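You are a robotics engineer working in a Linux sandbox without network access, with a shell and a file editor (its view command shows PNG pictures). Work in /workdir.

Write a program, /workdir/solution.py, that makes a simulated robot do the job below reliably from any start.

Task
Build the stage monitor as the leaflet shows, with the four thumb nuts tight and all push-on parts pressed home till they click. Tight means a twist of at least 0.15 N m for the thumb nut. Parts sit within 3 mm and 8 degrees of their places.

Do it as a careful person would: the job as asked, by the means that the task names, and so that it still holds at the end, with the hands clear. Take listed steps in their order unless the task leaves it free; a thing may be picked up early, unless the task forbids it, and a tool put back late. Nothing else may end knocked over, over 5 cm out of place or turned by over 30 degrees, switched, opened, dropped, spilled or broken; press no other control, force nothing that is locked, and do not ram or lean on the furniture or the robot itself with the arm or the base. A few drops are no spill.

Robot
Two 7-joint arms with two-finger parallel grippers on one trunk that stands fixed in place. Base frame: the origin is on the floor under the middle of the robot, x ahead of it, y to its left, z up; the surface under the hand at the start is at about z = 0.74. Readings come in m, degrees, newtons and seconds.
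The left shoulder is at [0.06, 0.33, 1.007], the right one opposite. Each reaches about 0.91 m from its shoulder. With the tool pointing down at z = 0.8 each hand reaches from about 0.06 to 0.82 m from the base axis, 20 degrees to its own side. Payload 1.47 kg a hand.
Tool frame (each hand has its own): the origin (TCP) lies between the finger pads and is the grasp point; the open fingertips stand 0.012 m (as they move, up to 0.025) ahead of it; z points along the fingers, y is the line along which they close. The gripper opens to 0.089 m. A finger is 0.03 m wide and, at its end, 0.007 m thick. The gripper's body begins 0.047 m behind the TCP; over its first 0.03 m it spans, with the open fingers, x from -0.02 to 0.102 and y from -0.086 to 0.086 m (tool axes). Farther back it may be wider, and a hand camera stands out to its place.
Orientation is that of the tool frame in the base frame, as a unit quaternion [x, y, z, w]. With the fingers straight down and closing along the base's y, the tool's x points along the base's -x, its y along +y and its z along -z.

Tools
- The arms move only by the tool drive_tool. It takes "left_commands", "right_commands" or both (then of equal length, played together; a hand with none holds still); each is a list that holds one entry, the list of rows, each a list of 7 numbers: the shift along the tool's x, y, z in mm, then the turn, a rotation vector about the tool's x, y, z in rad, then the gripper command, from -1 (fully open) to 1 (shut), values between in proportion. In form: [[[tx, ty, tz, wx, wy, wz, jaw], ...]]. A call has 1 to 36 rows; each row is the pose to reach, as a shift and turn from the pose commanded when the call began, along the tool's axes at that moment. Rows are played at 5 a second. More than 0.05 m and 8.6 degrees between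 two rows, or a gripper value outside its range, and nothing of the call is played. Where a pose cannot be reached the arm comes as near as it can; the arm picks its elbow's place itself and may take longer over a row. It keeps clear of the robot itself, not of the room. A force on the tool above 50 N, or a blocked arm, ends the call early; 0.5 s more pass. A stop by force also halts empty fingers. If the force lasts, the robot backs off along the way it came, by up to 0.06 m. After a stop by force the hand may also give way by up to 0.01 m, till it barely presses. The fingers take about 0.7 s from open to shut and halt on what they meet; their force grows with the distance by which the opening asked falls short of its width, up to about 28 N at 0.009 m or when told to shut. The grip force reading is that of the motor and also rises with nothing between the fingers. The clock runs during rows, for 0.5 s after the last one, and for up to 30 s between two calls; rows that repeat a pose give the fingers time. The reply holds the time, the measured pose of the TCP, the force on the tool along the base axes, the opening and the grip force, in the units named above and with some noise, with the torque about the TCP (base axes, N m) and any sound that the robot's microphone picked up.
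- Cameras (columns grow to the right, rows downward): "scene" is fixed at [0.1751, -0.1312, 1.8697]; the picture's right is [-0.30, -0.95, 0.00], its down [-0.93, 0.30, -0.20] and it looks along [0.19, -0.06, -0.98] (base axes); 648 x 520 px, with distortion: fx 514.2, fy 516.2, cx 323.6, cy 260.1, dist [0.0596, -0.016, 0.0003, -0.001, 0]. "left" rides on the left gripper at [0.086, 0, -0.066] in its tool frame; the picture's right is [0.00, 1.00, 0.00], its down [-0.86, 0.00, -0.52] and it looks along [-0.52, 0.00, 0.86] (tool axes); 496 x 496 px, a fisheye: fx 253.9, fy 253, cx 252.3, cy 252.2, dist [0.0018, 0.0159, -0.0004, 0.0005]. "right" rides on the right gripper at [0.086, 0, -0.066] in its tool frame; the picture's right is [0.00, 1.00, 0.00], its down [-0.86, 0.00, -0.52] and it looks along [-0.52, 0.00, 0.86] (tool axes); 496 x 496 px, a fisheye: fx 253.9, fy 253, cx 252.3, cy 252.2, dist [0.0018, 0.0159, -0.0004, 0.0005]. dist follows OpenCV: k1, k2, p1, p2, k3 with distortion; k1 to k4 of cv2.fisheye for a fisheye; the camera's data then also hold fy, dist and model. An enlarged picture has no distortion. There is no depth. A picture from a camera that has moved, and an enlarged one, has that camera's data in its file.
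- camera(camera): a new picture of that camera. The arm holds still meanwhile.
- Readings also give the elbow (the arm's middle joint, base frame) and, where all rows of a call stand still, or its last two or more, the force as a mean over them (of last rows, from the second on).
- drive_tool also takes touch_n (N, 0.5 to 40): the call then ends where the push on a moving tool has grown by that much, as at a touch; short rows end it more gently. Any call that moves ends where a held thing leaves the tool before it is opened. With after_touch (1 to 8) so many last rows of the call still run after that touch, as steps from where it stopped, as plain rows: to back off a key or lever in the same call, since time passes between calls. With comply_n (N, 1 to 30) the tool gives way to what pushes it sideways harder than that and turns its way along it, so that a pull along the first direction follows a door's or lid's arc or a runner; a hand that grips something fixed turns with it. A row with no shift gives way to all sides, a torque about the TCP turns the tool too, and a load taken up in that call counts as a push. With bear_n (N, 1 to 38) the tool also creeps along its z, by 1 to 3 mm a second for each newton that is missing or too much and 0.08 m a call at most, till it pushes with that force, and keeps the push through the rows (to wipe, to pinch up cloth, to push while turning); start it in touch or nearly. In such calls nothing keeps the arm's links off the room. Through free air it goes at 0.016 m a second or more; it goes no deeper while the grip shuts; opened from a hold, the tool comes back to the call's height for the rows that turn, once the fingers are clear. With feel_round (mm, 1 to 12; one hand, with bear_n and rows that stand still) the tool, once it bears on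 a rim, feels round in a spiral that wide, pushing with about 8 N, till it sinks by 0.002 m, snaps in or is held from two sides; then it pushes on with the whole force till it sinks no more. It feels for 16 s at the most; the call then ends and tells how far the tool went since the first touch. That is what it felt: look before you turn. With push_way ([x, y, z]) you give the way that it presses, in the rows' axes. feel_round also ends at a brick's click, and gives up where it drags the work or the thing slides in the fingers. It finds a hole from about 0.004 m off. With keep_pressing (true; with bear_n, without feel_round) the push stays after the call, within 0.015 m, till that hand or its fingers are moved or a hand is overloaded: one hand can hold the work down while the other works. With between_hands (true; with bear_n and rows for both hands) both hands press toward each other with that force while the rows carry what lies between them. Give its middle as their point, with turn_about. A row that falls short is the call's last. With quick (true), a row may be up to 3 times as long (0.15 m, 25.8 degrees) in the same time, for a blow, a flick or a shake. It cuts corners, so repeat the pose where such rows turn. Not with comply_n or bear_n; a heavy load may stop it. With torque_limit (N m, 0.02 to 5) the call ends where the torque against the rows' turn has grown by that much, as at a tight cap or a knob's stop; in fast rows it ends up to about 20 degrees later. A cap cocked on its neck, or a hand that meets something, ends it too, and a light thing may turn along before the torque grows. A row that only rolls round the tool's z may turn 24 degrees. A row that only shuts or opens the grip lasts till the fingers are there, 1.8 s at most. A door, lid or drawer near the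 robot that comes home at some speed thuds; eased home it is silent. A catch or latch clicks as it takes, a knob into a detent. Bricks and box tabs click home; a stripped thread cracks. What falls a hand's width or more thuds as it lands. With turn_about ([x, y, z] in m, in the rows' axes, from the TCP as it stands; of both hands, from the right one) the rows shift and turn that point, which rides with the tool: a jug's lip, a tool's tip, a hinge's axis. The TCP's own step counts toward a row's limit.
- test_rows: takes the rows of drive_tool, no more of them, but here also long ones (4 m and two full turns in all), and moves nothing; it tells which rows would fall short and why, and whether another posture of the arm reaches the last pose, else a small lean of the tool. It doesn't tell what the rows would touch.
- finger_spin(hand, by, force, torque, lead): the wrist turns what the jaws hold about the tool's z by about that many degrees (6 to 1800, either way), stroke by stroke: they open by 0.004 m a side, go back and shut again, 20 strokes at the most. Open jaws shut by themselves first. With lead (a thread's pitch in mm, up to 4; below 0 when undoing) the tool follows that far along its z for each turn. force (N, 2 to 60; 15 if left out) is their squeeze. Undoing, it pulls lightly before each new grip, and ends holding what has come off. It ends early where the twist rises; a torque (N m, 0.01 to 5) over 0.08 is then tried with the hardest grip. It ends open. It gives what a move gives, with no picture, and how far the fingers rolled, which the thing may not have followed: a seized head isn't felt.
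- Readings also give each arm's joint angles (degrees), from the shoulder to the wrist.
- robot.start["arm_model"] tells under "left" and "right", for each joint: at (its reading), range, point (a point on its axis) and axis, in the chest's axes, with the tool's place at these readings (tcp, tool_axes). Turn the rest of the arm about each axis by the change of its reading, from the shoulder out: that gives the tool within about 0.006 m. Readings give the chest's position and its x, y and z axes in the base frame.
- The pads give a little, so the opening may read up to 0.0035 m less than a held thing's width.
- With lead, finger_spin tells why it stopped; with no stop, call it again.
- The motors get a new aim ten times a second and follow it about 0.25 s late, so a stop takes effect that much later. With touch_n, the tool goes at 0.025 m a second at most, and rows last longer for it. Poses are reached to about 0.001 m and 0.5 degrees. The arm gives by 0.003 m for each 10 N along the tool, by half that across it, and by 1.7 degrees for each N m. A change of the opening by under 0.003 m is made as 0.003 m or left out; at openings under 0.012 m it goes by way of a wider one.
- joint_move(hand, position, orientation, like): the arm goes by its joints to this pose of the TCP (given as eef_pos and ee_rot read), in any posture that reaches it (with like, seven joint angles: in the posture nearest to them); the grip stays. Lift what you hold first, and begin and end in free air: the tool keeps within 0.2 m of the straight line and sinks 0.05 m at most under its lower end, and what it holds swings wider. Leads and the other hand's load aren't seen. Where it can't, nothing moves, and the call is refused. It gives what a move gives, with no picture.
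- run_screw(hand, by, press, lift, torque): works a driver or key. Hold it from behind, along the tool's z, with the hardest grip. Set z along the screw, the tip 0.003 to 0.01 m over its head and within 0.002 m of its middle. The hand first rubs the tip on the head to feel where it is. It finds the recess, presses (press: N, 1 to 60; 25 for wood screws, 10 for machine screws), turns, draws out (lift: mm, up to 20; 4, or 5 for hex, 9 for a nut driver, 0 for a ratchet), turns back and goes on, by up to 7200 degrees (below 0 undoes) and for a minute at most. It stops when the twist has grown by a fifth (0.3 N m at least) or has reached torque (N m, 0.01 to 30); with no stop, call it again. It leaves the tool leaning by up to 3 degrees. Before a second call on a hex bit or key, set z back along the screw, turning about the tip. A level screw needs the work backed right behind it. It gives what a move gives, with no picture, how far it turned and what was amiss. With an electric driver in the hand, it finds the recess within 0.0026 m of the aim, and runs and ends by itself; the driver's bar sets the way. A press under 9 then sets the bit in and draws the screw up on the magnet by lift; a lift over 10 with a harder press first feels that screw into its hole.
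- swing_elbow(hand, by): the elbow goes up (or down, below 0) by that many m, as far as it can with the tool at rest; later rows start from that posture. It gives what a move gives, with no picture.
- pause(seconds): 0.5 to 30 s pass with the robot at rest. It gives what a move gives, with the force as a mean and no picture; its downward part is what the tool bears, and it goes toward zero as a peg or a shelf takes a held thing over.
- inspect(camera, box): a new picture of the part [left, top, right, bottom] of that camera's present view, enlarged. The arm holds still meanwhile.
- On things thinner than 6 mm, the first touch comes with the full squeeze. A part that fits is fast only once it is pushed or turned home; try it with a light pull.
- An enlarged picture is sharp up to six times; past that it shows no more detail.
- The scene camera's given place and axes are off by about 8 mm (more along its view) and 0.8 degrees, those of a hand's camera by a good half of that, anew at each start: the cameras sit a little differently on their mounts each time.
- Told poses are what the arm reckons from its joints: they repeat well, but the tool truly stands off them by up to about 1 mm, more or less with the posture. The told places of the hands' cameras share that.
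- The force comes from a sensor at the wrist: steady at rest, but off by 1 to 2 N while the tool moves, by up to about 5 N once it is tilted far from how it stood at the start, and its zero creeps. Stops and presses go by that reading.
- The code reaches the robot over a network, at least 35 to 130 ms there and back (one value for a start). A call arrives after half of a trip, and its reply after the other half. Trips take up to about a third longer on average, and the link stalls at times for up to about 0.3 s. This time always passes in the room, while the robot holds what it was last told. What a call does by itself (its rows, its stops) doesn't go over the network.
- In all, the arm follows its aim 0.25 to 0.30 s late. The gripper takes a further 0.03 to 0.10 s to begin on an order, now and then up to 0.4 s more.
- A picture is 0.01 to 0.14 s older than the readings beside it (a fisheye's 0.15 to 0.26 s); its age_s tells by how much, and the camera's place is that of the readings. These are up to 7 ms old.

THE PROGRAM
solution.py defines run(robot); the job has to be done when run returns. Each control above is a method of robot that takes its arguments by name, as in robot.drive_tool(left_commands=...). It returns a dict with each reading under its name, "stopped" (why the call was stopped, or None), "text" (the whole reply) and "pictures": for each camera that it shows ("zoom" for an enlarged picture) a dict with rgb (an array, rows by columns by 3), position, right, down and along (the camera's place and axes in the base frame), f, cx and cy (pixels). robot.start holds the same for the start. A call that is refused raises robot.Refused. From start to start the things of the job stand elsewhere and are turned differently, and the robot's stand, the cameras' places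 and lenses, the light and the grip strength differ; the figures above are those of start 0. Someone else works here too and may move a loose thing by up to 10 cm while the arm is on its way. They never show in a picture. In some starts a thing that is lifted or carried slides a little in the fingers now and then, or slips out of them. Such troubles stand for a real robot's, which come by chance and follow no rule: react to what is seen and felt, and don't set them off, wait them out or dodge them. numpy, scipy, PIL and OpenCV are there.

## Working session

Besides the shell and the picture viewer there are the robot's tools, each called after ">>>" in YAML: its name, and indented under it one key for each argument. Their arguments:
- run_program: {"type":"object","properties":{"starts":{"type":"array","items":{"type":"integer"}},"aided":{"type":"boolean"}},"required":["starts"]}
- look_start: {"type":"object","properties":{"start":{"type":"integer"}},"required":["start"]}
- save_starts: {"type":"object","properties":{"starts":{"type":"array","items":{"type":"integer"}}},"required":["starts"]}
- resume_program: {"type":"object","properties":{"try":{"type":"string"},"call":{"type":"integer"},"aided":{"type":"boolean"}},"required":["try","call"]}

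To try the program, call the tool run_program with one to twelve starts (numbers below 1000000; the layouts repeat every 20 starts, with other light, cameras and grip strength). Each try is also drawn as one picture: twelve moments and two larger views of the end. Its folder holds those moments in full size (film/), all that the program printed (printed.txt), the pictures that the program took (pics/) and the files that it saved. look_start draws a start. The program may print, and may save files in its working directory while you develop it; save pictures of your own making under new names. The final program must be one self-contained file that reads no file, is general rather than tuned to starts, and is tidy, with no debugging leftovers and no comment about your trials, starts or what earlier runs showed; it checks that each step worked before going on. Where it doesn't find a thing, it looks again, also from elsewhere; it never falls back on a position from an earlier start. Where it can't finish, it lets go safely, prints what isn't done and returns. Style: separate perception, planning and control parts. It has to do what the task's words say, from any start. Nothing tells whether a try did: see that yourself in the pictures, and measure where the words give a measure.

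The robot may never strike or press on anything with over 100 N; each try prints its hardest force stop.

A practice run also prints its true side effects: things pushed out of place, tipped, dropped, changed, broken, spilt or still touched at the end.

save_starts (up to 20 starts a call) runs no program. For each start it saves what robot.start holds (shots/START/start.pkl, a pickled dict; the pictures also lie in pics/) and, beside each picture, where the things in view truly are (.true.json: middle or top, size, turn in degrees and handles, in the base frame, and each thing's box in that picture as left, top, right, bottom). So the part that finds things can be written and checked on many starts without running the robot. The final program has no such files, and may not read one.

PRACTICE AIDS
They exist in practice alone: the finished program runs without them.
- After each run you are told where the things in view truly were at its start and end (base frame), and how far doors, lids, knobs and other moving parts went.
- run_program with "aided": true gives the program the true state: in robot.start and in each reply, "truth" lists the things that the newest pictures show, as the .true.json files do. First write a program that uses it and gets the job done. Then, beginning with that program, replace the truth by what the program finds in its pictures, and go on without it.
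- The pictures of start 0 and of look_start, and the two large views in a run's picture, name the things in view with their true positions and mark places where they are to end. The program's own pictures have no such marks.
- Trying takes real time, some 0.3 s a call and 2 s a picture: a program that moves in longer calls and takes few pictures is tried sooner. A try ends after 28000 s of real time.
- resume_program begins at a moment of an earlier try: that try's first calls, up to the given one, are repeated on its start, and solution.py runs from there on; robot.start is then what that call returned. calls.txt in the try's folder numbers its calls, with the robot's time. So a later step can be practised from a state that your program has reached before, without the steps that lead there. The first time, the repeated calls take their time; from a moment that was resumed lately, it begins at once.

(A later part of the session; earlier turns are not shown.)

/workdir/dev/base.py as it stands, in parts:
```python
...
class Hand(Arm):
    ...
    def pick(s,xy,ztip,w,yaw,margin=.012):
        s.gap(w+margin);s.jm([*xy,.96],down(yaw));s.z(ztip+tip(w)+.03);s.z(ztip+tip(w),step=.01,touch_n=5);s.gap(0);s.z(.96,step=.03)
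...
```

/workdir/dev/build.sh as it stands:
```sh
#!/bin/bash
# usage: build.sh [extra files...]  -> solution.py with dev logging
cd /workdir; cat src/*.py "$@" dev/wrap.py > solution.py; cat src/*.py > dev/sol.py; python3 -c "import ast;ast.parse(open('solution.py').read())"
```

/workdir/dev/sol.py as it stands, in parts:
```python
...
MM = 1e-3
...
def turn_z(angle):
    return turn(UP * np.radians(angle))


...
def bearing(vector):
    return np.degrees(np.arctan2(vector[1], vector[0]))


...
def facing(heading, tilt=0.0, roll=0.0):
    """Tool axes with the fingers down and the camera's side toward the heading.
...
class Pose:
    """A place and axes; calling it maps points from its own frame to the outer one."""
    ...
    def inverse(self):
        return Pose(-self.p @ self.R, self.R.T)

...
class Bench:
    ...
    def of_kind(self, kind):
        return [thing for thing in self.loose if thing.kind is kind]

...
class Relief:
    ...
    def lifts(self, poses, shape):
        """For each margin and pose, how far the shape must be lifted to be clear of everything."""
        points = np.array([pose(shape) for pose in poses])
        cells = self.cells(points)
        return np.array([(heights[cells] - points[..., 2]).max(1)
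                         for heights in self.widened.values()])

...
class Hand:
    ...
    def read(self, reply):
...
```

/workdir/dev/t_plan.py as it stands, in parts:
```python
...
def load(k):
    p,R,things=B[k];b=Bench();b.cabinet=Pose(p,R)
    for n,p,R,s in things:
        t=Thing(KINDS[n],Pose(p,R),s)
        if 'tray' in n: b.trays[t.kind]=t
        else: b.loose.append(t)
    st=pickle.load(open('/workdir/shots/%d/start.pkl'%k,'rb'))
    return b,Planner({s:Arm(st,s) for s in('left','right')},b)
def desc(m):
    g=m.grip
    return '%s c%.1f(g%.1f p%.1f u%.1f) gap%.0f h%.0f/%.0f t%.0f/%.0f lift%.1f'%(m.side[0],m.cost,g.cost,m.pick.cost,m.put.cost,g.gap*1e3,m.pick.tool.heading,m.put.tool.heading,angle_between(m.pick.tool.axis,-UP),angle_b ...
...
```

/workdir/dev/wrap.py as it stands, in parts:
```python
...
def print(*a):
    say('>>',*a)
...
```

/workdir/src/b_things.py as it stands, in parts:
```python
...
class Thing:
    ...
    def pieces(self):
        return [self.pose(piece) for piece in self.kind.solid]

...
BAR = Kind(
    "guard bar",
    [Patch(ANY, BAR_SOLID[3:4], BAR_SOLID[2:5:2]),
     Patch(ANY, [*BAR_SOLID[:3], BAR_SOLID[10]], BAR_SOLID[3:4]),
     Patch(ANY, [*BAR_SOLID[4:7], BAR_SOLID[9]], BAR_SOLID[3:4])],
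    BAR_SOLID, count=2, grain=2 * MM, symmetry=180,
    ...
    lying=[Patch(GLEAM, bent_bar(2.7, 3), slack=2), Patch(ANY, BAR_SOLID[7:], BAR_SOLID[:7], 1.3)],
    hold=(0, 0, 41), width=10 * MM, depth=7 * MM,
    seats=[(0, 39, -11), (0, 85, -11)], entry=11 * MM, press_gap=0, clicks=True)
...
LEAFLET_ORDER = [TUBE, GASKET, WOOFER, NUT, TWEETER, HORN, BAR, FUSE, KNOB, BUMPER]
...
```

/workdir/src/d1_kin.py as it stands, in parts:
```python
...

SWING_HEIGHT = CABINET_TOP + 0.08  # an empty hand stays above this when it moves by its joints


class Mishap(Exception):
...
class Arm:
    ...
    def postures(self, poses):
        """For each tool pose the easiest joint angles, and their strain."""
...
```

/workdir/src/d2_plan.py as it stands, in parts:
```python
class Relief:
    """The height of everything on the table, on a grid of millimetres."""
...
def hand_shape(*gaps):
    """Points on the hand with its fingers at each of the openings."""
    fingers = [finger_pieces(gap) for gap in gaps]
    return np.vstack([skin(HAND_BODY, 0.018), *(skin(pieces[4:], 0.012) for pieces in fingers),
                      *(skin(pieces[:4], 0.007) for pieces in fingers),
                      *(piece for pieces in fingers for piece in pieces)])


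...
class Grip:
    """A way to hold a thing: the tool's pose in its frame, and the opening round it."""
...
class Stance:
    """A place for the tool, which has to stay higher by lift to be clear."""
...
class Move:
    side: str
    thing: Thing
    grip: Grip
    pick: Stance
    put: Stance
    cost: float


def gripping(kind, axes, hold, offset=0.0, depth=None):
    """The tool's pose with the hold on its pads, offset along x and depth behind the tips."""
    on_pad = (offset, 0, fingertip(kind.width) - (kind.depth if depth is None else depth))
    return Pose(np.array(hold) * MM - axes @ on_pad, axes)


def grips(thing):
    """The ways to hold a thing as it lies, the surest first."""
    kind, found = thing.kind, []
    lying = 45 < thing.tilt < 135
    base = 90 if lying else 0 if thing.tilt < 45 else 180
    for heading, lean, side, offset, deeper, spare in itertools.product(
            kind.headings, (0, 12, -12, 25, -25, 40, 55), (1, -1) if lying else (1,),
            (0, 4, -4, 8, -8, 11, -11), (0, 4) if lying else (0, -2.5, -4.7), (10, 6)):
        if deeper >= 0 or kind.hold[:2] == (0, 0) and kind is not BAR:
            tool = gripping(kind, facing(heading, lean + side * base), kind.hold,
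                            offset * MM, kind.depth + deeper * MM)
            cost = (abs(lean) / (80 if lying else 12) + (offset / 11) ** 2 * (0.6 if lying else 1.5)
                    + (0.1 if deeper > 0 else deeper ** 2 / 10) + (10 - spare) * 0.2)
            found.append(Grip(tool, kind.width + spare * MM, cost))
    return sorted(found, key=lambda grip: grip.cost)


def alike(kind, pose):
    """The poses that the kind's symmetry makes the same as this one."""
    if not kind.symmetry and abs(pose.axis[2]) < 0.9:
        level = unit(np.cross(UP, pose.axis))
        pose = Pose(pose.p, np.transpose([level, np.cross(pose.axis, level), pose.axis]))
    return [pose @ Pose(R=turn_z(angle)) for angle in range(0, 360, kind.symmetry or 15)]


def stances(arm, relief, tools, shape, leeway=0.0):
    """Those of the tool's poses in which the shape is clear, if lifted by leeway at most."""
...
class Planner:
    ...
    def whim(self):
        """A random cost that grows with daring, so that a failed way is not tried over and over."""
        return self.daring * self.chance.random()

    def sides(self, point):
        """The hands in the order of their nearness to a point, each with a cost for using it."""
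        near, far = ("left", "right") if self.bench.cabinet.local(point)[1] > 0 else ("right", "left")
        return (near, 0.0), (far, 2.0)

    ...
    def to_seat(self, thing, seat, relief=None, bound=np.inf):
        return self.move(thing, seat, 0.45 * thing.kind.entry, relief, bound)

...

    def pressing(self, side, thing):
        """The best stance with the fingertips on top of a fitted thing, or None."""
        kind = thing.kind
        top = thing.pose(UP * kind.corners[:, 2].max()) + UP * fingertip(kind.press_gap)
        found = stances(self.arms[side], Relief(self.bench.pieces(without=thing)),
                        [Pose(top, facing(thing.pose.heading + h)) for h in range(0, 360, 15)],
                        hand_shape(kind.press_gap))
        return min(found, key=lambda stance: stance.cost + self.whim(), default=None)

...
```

```bash
cd /workdir && python3 - <<'EOF'
import re
def sub(f,a,b):
    s=open(f).read();assert s.count(a)==1,(f,a,s.count(a));open(f,'w').write(s.replace(a,b))
sub('src/b_things.py','hold=(0, 0, 41), width=10 * MM, depth=7 * MM,','hold=(30, 0, 41), headings=(0, 180), width=10 * MM, depth=7 * MM,')
sub('src/d2_plan.py','if deeper >= 0 or kind.hold[:2] == (0, 0) and kind is not BAR:','if deeper >= 0 or kind.hold[:2] == (0, 0):')
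sub('src/d2_plan.py','''def alike(kind, pose):''','''def flat_grips(bar):
    """The ways to take a lying bar from above, with its legs toward the tool's -y."""
    axes = facing(bar.pose.heading)
    axes = bar.pose.R.T @ (axes if axes[:, 1] @ bar.pose.axis > 0 else turn_z(180) @ axes)
    found = [Grip(gripping(BAR, axes, (along * np.sign(axes[0, 0]), 0, BAR.hold[2]), 0, depth * MM),
                  BAR.width + spare * MM, abs(along - 22) / 25 + (7 - depth) / 4 + (10 - spare) * 0.2)
             for along in (22, 32, 42, -22, -32, -42) for depth in (7, 4, 2.5) for spare in (10, 6)]
    return sorted(found, key=lambda grip: grip.cost)


def alike(kind, pose):''')
sub('src/d2_plan.py','''    put: Stance
    cost: float
''','''    put: Stance
    cost: float

    @property
    def aim(self):
        """The thing's pose at the end."""
        return self.put.tool @ self.pick.tool.inverse() @ self.thing.pose
''')
sub('src/d2_plan.py','''    def pressing(self, side, thing):''','''    def free_stance(self, side, tool):
        joints, strain = self.arms[side].postures([tool])
        return Stance(tool, joints[0], 0, strain[0])

    def relay(self, bar, seat):
        """Two moves for a lying bar: one hand holds it up, the other takes it to its seat."""
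        relief = Relief(self.bench.pieces(without=bar))
        (giver, _), (taker, _) = self.sides(bar.middle)
        heading = 0 if giver == "left" else 180
        for grip in sorted(flat_grips(bar), key=lambda grip: grip.cost + self.whim()):
            picks = stances(self.arms[giver], relief, [bar.pose @ grip.tool],
                            hand_shape(BAR.width, grip.gap))
            if not picks:
                continue
            offer = self.free_stance(giver, Pose(MEETING, facing(heading, roll=-45)))
            offered = Thing(BAR, offer.tool @ grip.tool.inverse())
            hold = (-BAR.hold[0] * np.sign(grip.tool.p[0]), 0, BAR.hold[2])
            other = Grip(gripping(BAR, facing(180 if grip.tool.R[0, 0] > 0 else 0), hold), 0.02, 0)
            take = self.free_stance(taker, offered.pose @ other.tool)
            puts = stances(self.arms[taker], relief, [pose @ other.tool for pose in alike(BAR, seat)],
                           hand_shape(BAR.width, other.gap), 0.45 * BAR.entry)
            if puts and np.isfinite(offer.cost + take.cost):
                put = min(puts, key=lambda put: put.cost + abs(put.joints - take.joints).max() / 400)
                return (Move(giver, bar, grip, picks[0], offer, 0),
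                        Move(taker, offered, other, take, put, 0))
        return None

    def pressing(self, side, thing):''')
sub('src/d1_kin.py','''when it moves by its joints
''','''when it moves by its joints
MEETING = (0.42, 0.0, 0.98)  # where one hand passes a thing to the other
''')
EOF
cat > dev/t_relay.py <<'EOF'
from t_plan import *
for k in (0,2,6):
    b,P=load(k)
    b.fitted=[Thing(K,b.cabinet@Pose(np.array(s)*MM)) for K in LEAFLET_ORDER[:6] for s in K.seats]
    for t in b.of_kind(BAR):
      for s in BAR.seats:
        goal=b.cabinet@Pose(np.array(s)*MM);t0=time.time()
        if t.tilt<30: m=P.to_seat(t,goal,bound=8);print(k,'up',m and desc(m),time.time()-t0);continue
        r=P.relay(t,goal)
        print(k,t.tilt,t.foot,r and [(desc(m),m.put.tool.axis,m.pick.tool.axis,m.aim.axis,m.pick.joints.round(),m.put.joints.round()) for m in r],r and r[0].put.tool.p-r[1].pick.tool.p)
EOF
./dev/build.sh; cd dev; python3 t_relay.py
```

```text
0 up l c0.8(g0.2 p0.0 u0.5) gap20 h-179/180 t0/0 lift0.0 0.17461109161376953
0 up l c0.5(g0.2 p0.0 u0.3) gap20 h-179/180 t0/0 lift0.0 0.0885319709777832
0 94.91348292583959 0.7444873591381511 [('l c0.0(g2.9 p0.0 u0.0) gap20 h-157/0 t0/45 lift0.0', array([ 0.  , -0.71, -0.71]), array([ 0.,  0., -1.]), array([ 0.  , -0.77,  0.64]), array([  32.,   17.,    0.,  131.,    0.,   31., -126.]), array([ 30.,  -9.,   0., 135.,  59.,  45., -11.])), ('r c0.0(g0.0 p1.0 u1.0) gap20 h-180/-0 t50/0 lift0.0', array([ 0.,  0., -1.]), array([-0.  ,  0.77, -0.64]), array([ 0., -0.,  1.]), array([ 21.,  -1.,   0., 129.,  64.,  53., 159.]), array([ 25., -10.,   0., 141.,   0.,  48.,  25.]))] [-0.05  0.03  0.  ]
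0 94.91348292583959 0.7444873591381511 [('l c0.0(g2.9 p0.0 u0.0) gap20 h-157/0 t0/45 lift0.0', array([ 0.  , -0.71, -0.71]), array([ 0.,  0., -1.]), array([ 0.  , -0.77,  0.64]), array([  32.,   17.,    0.,  131.,    0.,   31., -126.]), array([ 30.,  -9.,   0., 135.,  59.,  45., -11.])), ('r c0.0(g0.0 p1.0 u1.0) gap20 h-180/-0 t50/0 lift0.0', array([ 0.,  0., -1.]), array([-0.  ,  0.77, -0.64]), array([ 0., -0.,  1.]), array([ 21.,  -1.,   0., 129.,  64.,  53., 159.]), array([ 31.,  -5.,   0., 137.,   0.,  48.,  31.]))] [-0.05  0.03  0.  ]
2 up l c0.6(g0.2 p0.0 u0.3) gap20 h-180/180 t0/0 lift0.0 0.08017706871032715
2 up l c0.6(g0.2 p0.0 u0.3) gap20 h-180/180 t0/0 lift0.0 0.08266735076904297
2 106.86386374998936 0.7406196572908721 [('l c0.0(g0.8 p3.2 u0.0) gap20 h180/0 t0/45 lift0.0', array([ 0.  , -0.71, -0.71]), array([ 0., -0., -1.]), array([-0.  , -0.88,  0.47]), array([ -42.,   24.,   50.,  135.,  -34.,   34., -146.]), array([ 30.,  -9.,   0., 135.,  59.,  45., -11.])), ('r c0.0(g0.0 p0.0 u1.0) gap20 h180/-0 t62/0 lift0.0', array([ 0.,  0., -1.]), array([ 0.  ,  0.88, -0.47]), array([ 0., -0.,  1.]), array([ 23., -18.,   0., 150.,  82.,  55., 146.]), array([ 22.,   1.,   0., 130.,  -0.,  49.,  22.]))] [0.05 0.03 0.01]
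2 106.86386374998936 0.7406196572908721 [('l c0.0(g0.8 p3.2 u0.0) gap20 h180/0 t0/45 lift0.0', array([ 0.  , -0.71, -0.71]), array([ 0., -0., -1.]), array([-0.  , -0.88,  0.47]), array([ -42.,   24.,   50.,  135.,  -34.,   34., -146.]), array([ 30.,  -9.,   0., 135.,  59.,  45., -11.])), ('r c0.0(g0.0 p0.0 u1.0) gap20 h180/-0 t62/0 lift0.0', array([ 0.,  0., -1.]), array([ 0.  ,  0.88, -0.47]), array([ 0., -0.,  1.]), array([ 23., -18.,   0., 150.,  82.,  55., 146.]), array([ 27.,   4.,   0., 126.,  -0.,  50.,  27.]))] [0.05 0.03 0.01]
6 up r c2.6(g0.2 p0.0 u0.3) gap20 h-3/0 t0/0 lift0.0 0.8959851264953613
6 up l c1.4(g0.2 p0.0 u1.2) gap20 h177/-180 t0/0 lift0.0 0.3437929153442383
6 110.86285311698623 0.739923060449789 None None
6 110.86285311698623 0.739923060449789 None None
```

```bash
cd /workdir/dev && cat > t_tmp.py <<'EOF'
from t_plan import *
for k in (0,2,6):
    b,P=load(k);t=[t for t in b.of_kind(BAR) if t.tilt>30][0]
    R=Relief(b.pieces(without=t));print(k,t.pose([0,0,.041]),t.pose.heading,t.tilt,bearing(-t.pose.axis))
    for g in flat_grips(t):
        if g.gap>.017 : continue
        T=t.pose@g.tool
        print('  %.0f'%(g.tool.p[0]*1e3),'z %.1f'%(T.p[2]*1e3),'h%.0f'%T.heading,R.lifts([T],hand_shape(.01,g.gap)).ravel()*1e3,P.arms['left'].postures([T]))
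    if k==6:
      im=np.uint8(np.clip((R.heights-.74)*4000,0,255));im=cv2.cvtColor(im,cv2.COLOR_GRAY2BGR)
      for p in t.pieces: cv2.polylines(im,[cv2.convexHull(np.int32((p[:,:2]-R.CORNER)*1e3))],True,(0,0,255))
      cv2.imwrite('/tmp/a.png',im[800:1350,200:800])
EOF
python3 t_tmp.py | awk 'NR<8 || NR>38'; ls ../runs/011_start6/pics | tail -12
```

```text
0 [0.43 0.08 0.75] 22.54742898592305 94.91348292583959 -67.4131754626644
  -22 z 768.0 h-157 [17.63 17.63 17.63 17.63] (array([[  36.56,   14.55,    0.  ,  136.62,    0.01,   28.83, -120.91]]), array([0.]))
  -32 z 768.1 h-157 [17.55 17.55 17.55 17.55] (array([[  37.7 ,   13.83,    0.  ,  137.69,    0.01,   28.47, -119.76]]), array([0.]))
  -22 z 771.0 h-157 [14.63 14.63 14.63 14.63] (array([[  36.56,   14.08,    0.  ,  136.6 ,    0.01,   29.32, -120.91]]), array([0.]))
  -42 z 768.1 h-157 [17.47 17.47 17.47 17.47] (array([[  38.88,   13.13,    0.  ,  138.73,    0.01,   28.13, -118.58]]), array([0.]))
  -22 z 772.5 h-157 [13.13 13.13 13.13 13.13] (array([[  36.56,   13.84,    0.  ,  136.59,    0.01,   29.56, -120.91]]), array([0.]))
  -32 z 771.1 h-157 [14.55 14.55 14.55 14.55] (array([[  37.7 ,   13.35,    0.  ,  137.68,    0.01,   28.96, -119.76]]), array([0.]))
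6 [0.55 0.01 0.75] 88.29269337461272 110.86285311698623 178.1143446587602
  22 z 763.1 h88 [58.46 58.46 58.46 58.46] (array([[ 31.76,  35.27,   0.  , 103.38,   0.01,  41.34, 120.02]]), array([0.]))
  32 z 763.0 h88 [58.54 58.54 58.54 58.54] (array([[ 30.89,  34.51,   0.  , 104.74,   0.01,  40.76, 119.15]]), array([0.]))
  22 z 766.1 h88 [55.46 55.46 55.46 55.46] (array([[ 31.76,  34.93,   0.  , 103.37,   0.01,  41.69, 120.02]]), array([0.]))
  42 z 762.9 h88 [58.63 58.63 58.63 58.63] (array([[ 30.  ,  33.77,   0.  , 106.03,   0.01,  40.19, 118.26]]), array([0.]))
  22 z 767.6 h88 [53.96 53.96 53.96 53.96] (array([[ 31.76,  34.76,   0.  , 103.37,   0.01,  41.87, 120.02]]), array([0.]))
  32 z 766.0 h88 [55.54 55.54 55.54 55.54] (array([[ 30.89,  34.16,   0.  , 104.73,   0.01,  41.11, 119.15]]), array([0.]))
  32 z 767.5 h88 [54.04 54.04 54.04 54.04] (array([[ 30.89,  33.99,   0.  , 104.72,   0.01,  41.29, 119.15]]), array([0.]))
  42 z 765.9 h88 [55.63 55.63 55.63 55.63] (array([[ 30.  ,  33.42,   0.  , 106.03,   0.01,  40.55, 118.26]]), array([0.]))
  -22 z 763.4 h88 [ 6.57  6.57  6.57 15.56] (array([[ 35.43,  39.02,   0.  ,  96.74,   0.01,  44.24, 123.69]]), array([0.]))
  42 z 767.4 h88 [54.13 54.13 54.13 54.13] (array([[ 30.  ,  33.25,   0.  , 106.02,   0.01,  40.73, 118.26]]), array([0.]))
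  -32 z 763.5 h88 [55.47 55.47 55.47 55.47] (array([[ 36.22,  39.96,   0.  ,  95.06,   0.01,  44.98, 124.48]]), array([0.]))
  -22 z 766.4 h88 [ 3.57  3.57  3.57 12.56] (array([[ 35.43,  38.69,   0.  ,  96.73,   0.01,  44.58, 123.69]]), array([0.]))
  -42 z 763.6 h88 [55.39 55.39 55.39 55.39] (array([[ 37.  ,  40.94,   0.  ,  93.31,   0.01,  45.75, 125.26]]), array([0.]))
  -22 z 767.9 h88 [ 2.07  2.07  2.07 11.06] (array([[ 35.43,  38.53,   0.  ,  96.72,   0.01,  44.74, 123.69]]), array([0.]))
  -32 z 766.5 h88 [52.47 52.47 52.47 52.47] (array([[ 36.22,  39.64,   0.  ,  95.05,   0.01,  45.31, 124.48]]), array([0.]))
  -32 z 768.0 h88 [50.97 50.97 50.97 50.97] (array([[ 36.22,  39.48,   0.  ,  95.05,   0.01,  45.48, 124.48]]), array([0.]))
  -42 z 766.6 h88 [52.39 52.39 52.39 52.39] (array([[ 37.  ,  40.62,   0.  ,  93.3 ,   0.01,  46.08, 125.26]]), array([0.]))
  -42 z 768.1 h88 [50.89 50.89 50.89 50.89] (array([[ 37.  ,  40.46,   0.  ,  93.3 ,   0.01,  46.24, 125.26]]), array([0.]))
120_zoom.json
120_zoom.png
124_left.json
124_left.png
125_zoom.json
125_zoom.png
126_zoom.json
126_zoom.png
127_zoom.json
127_zoom.png
128_zoom.json
128_zoom.png
```

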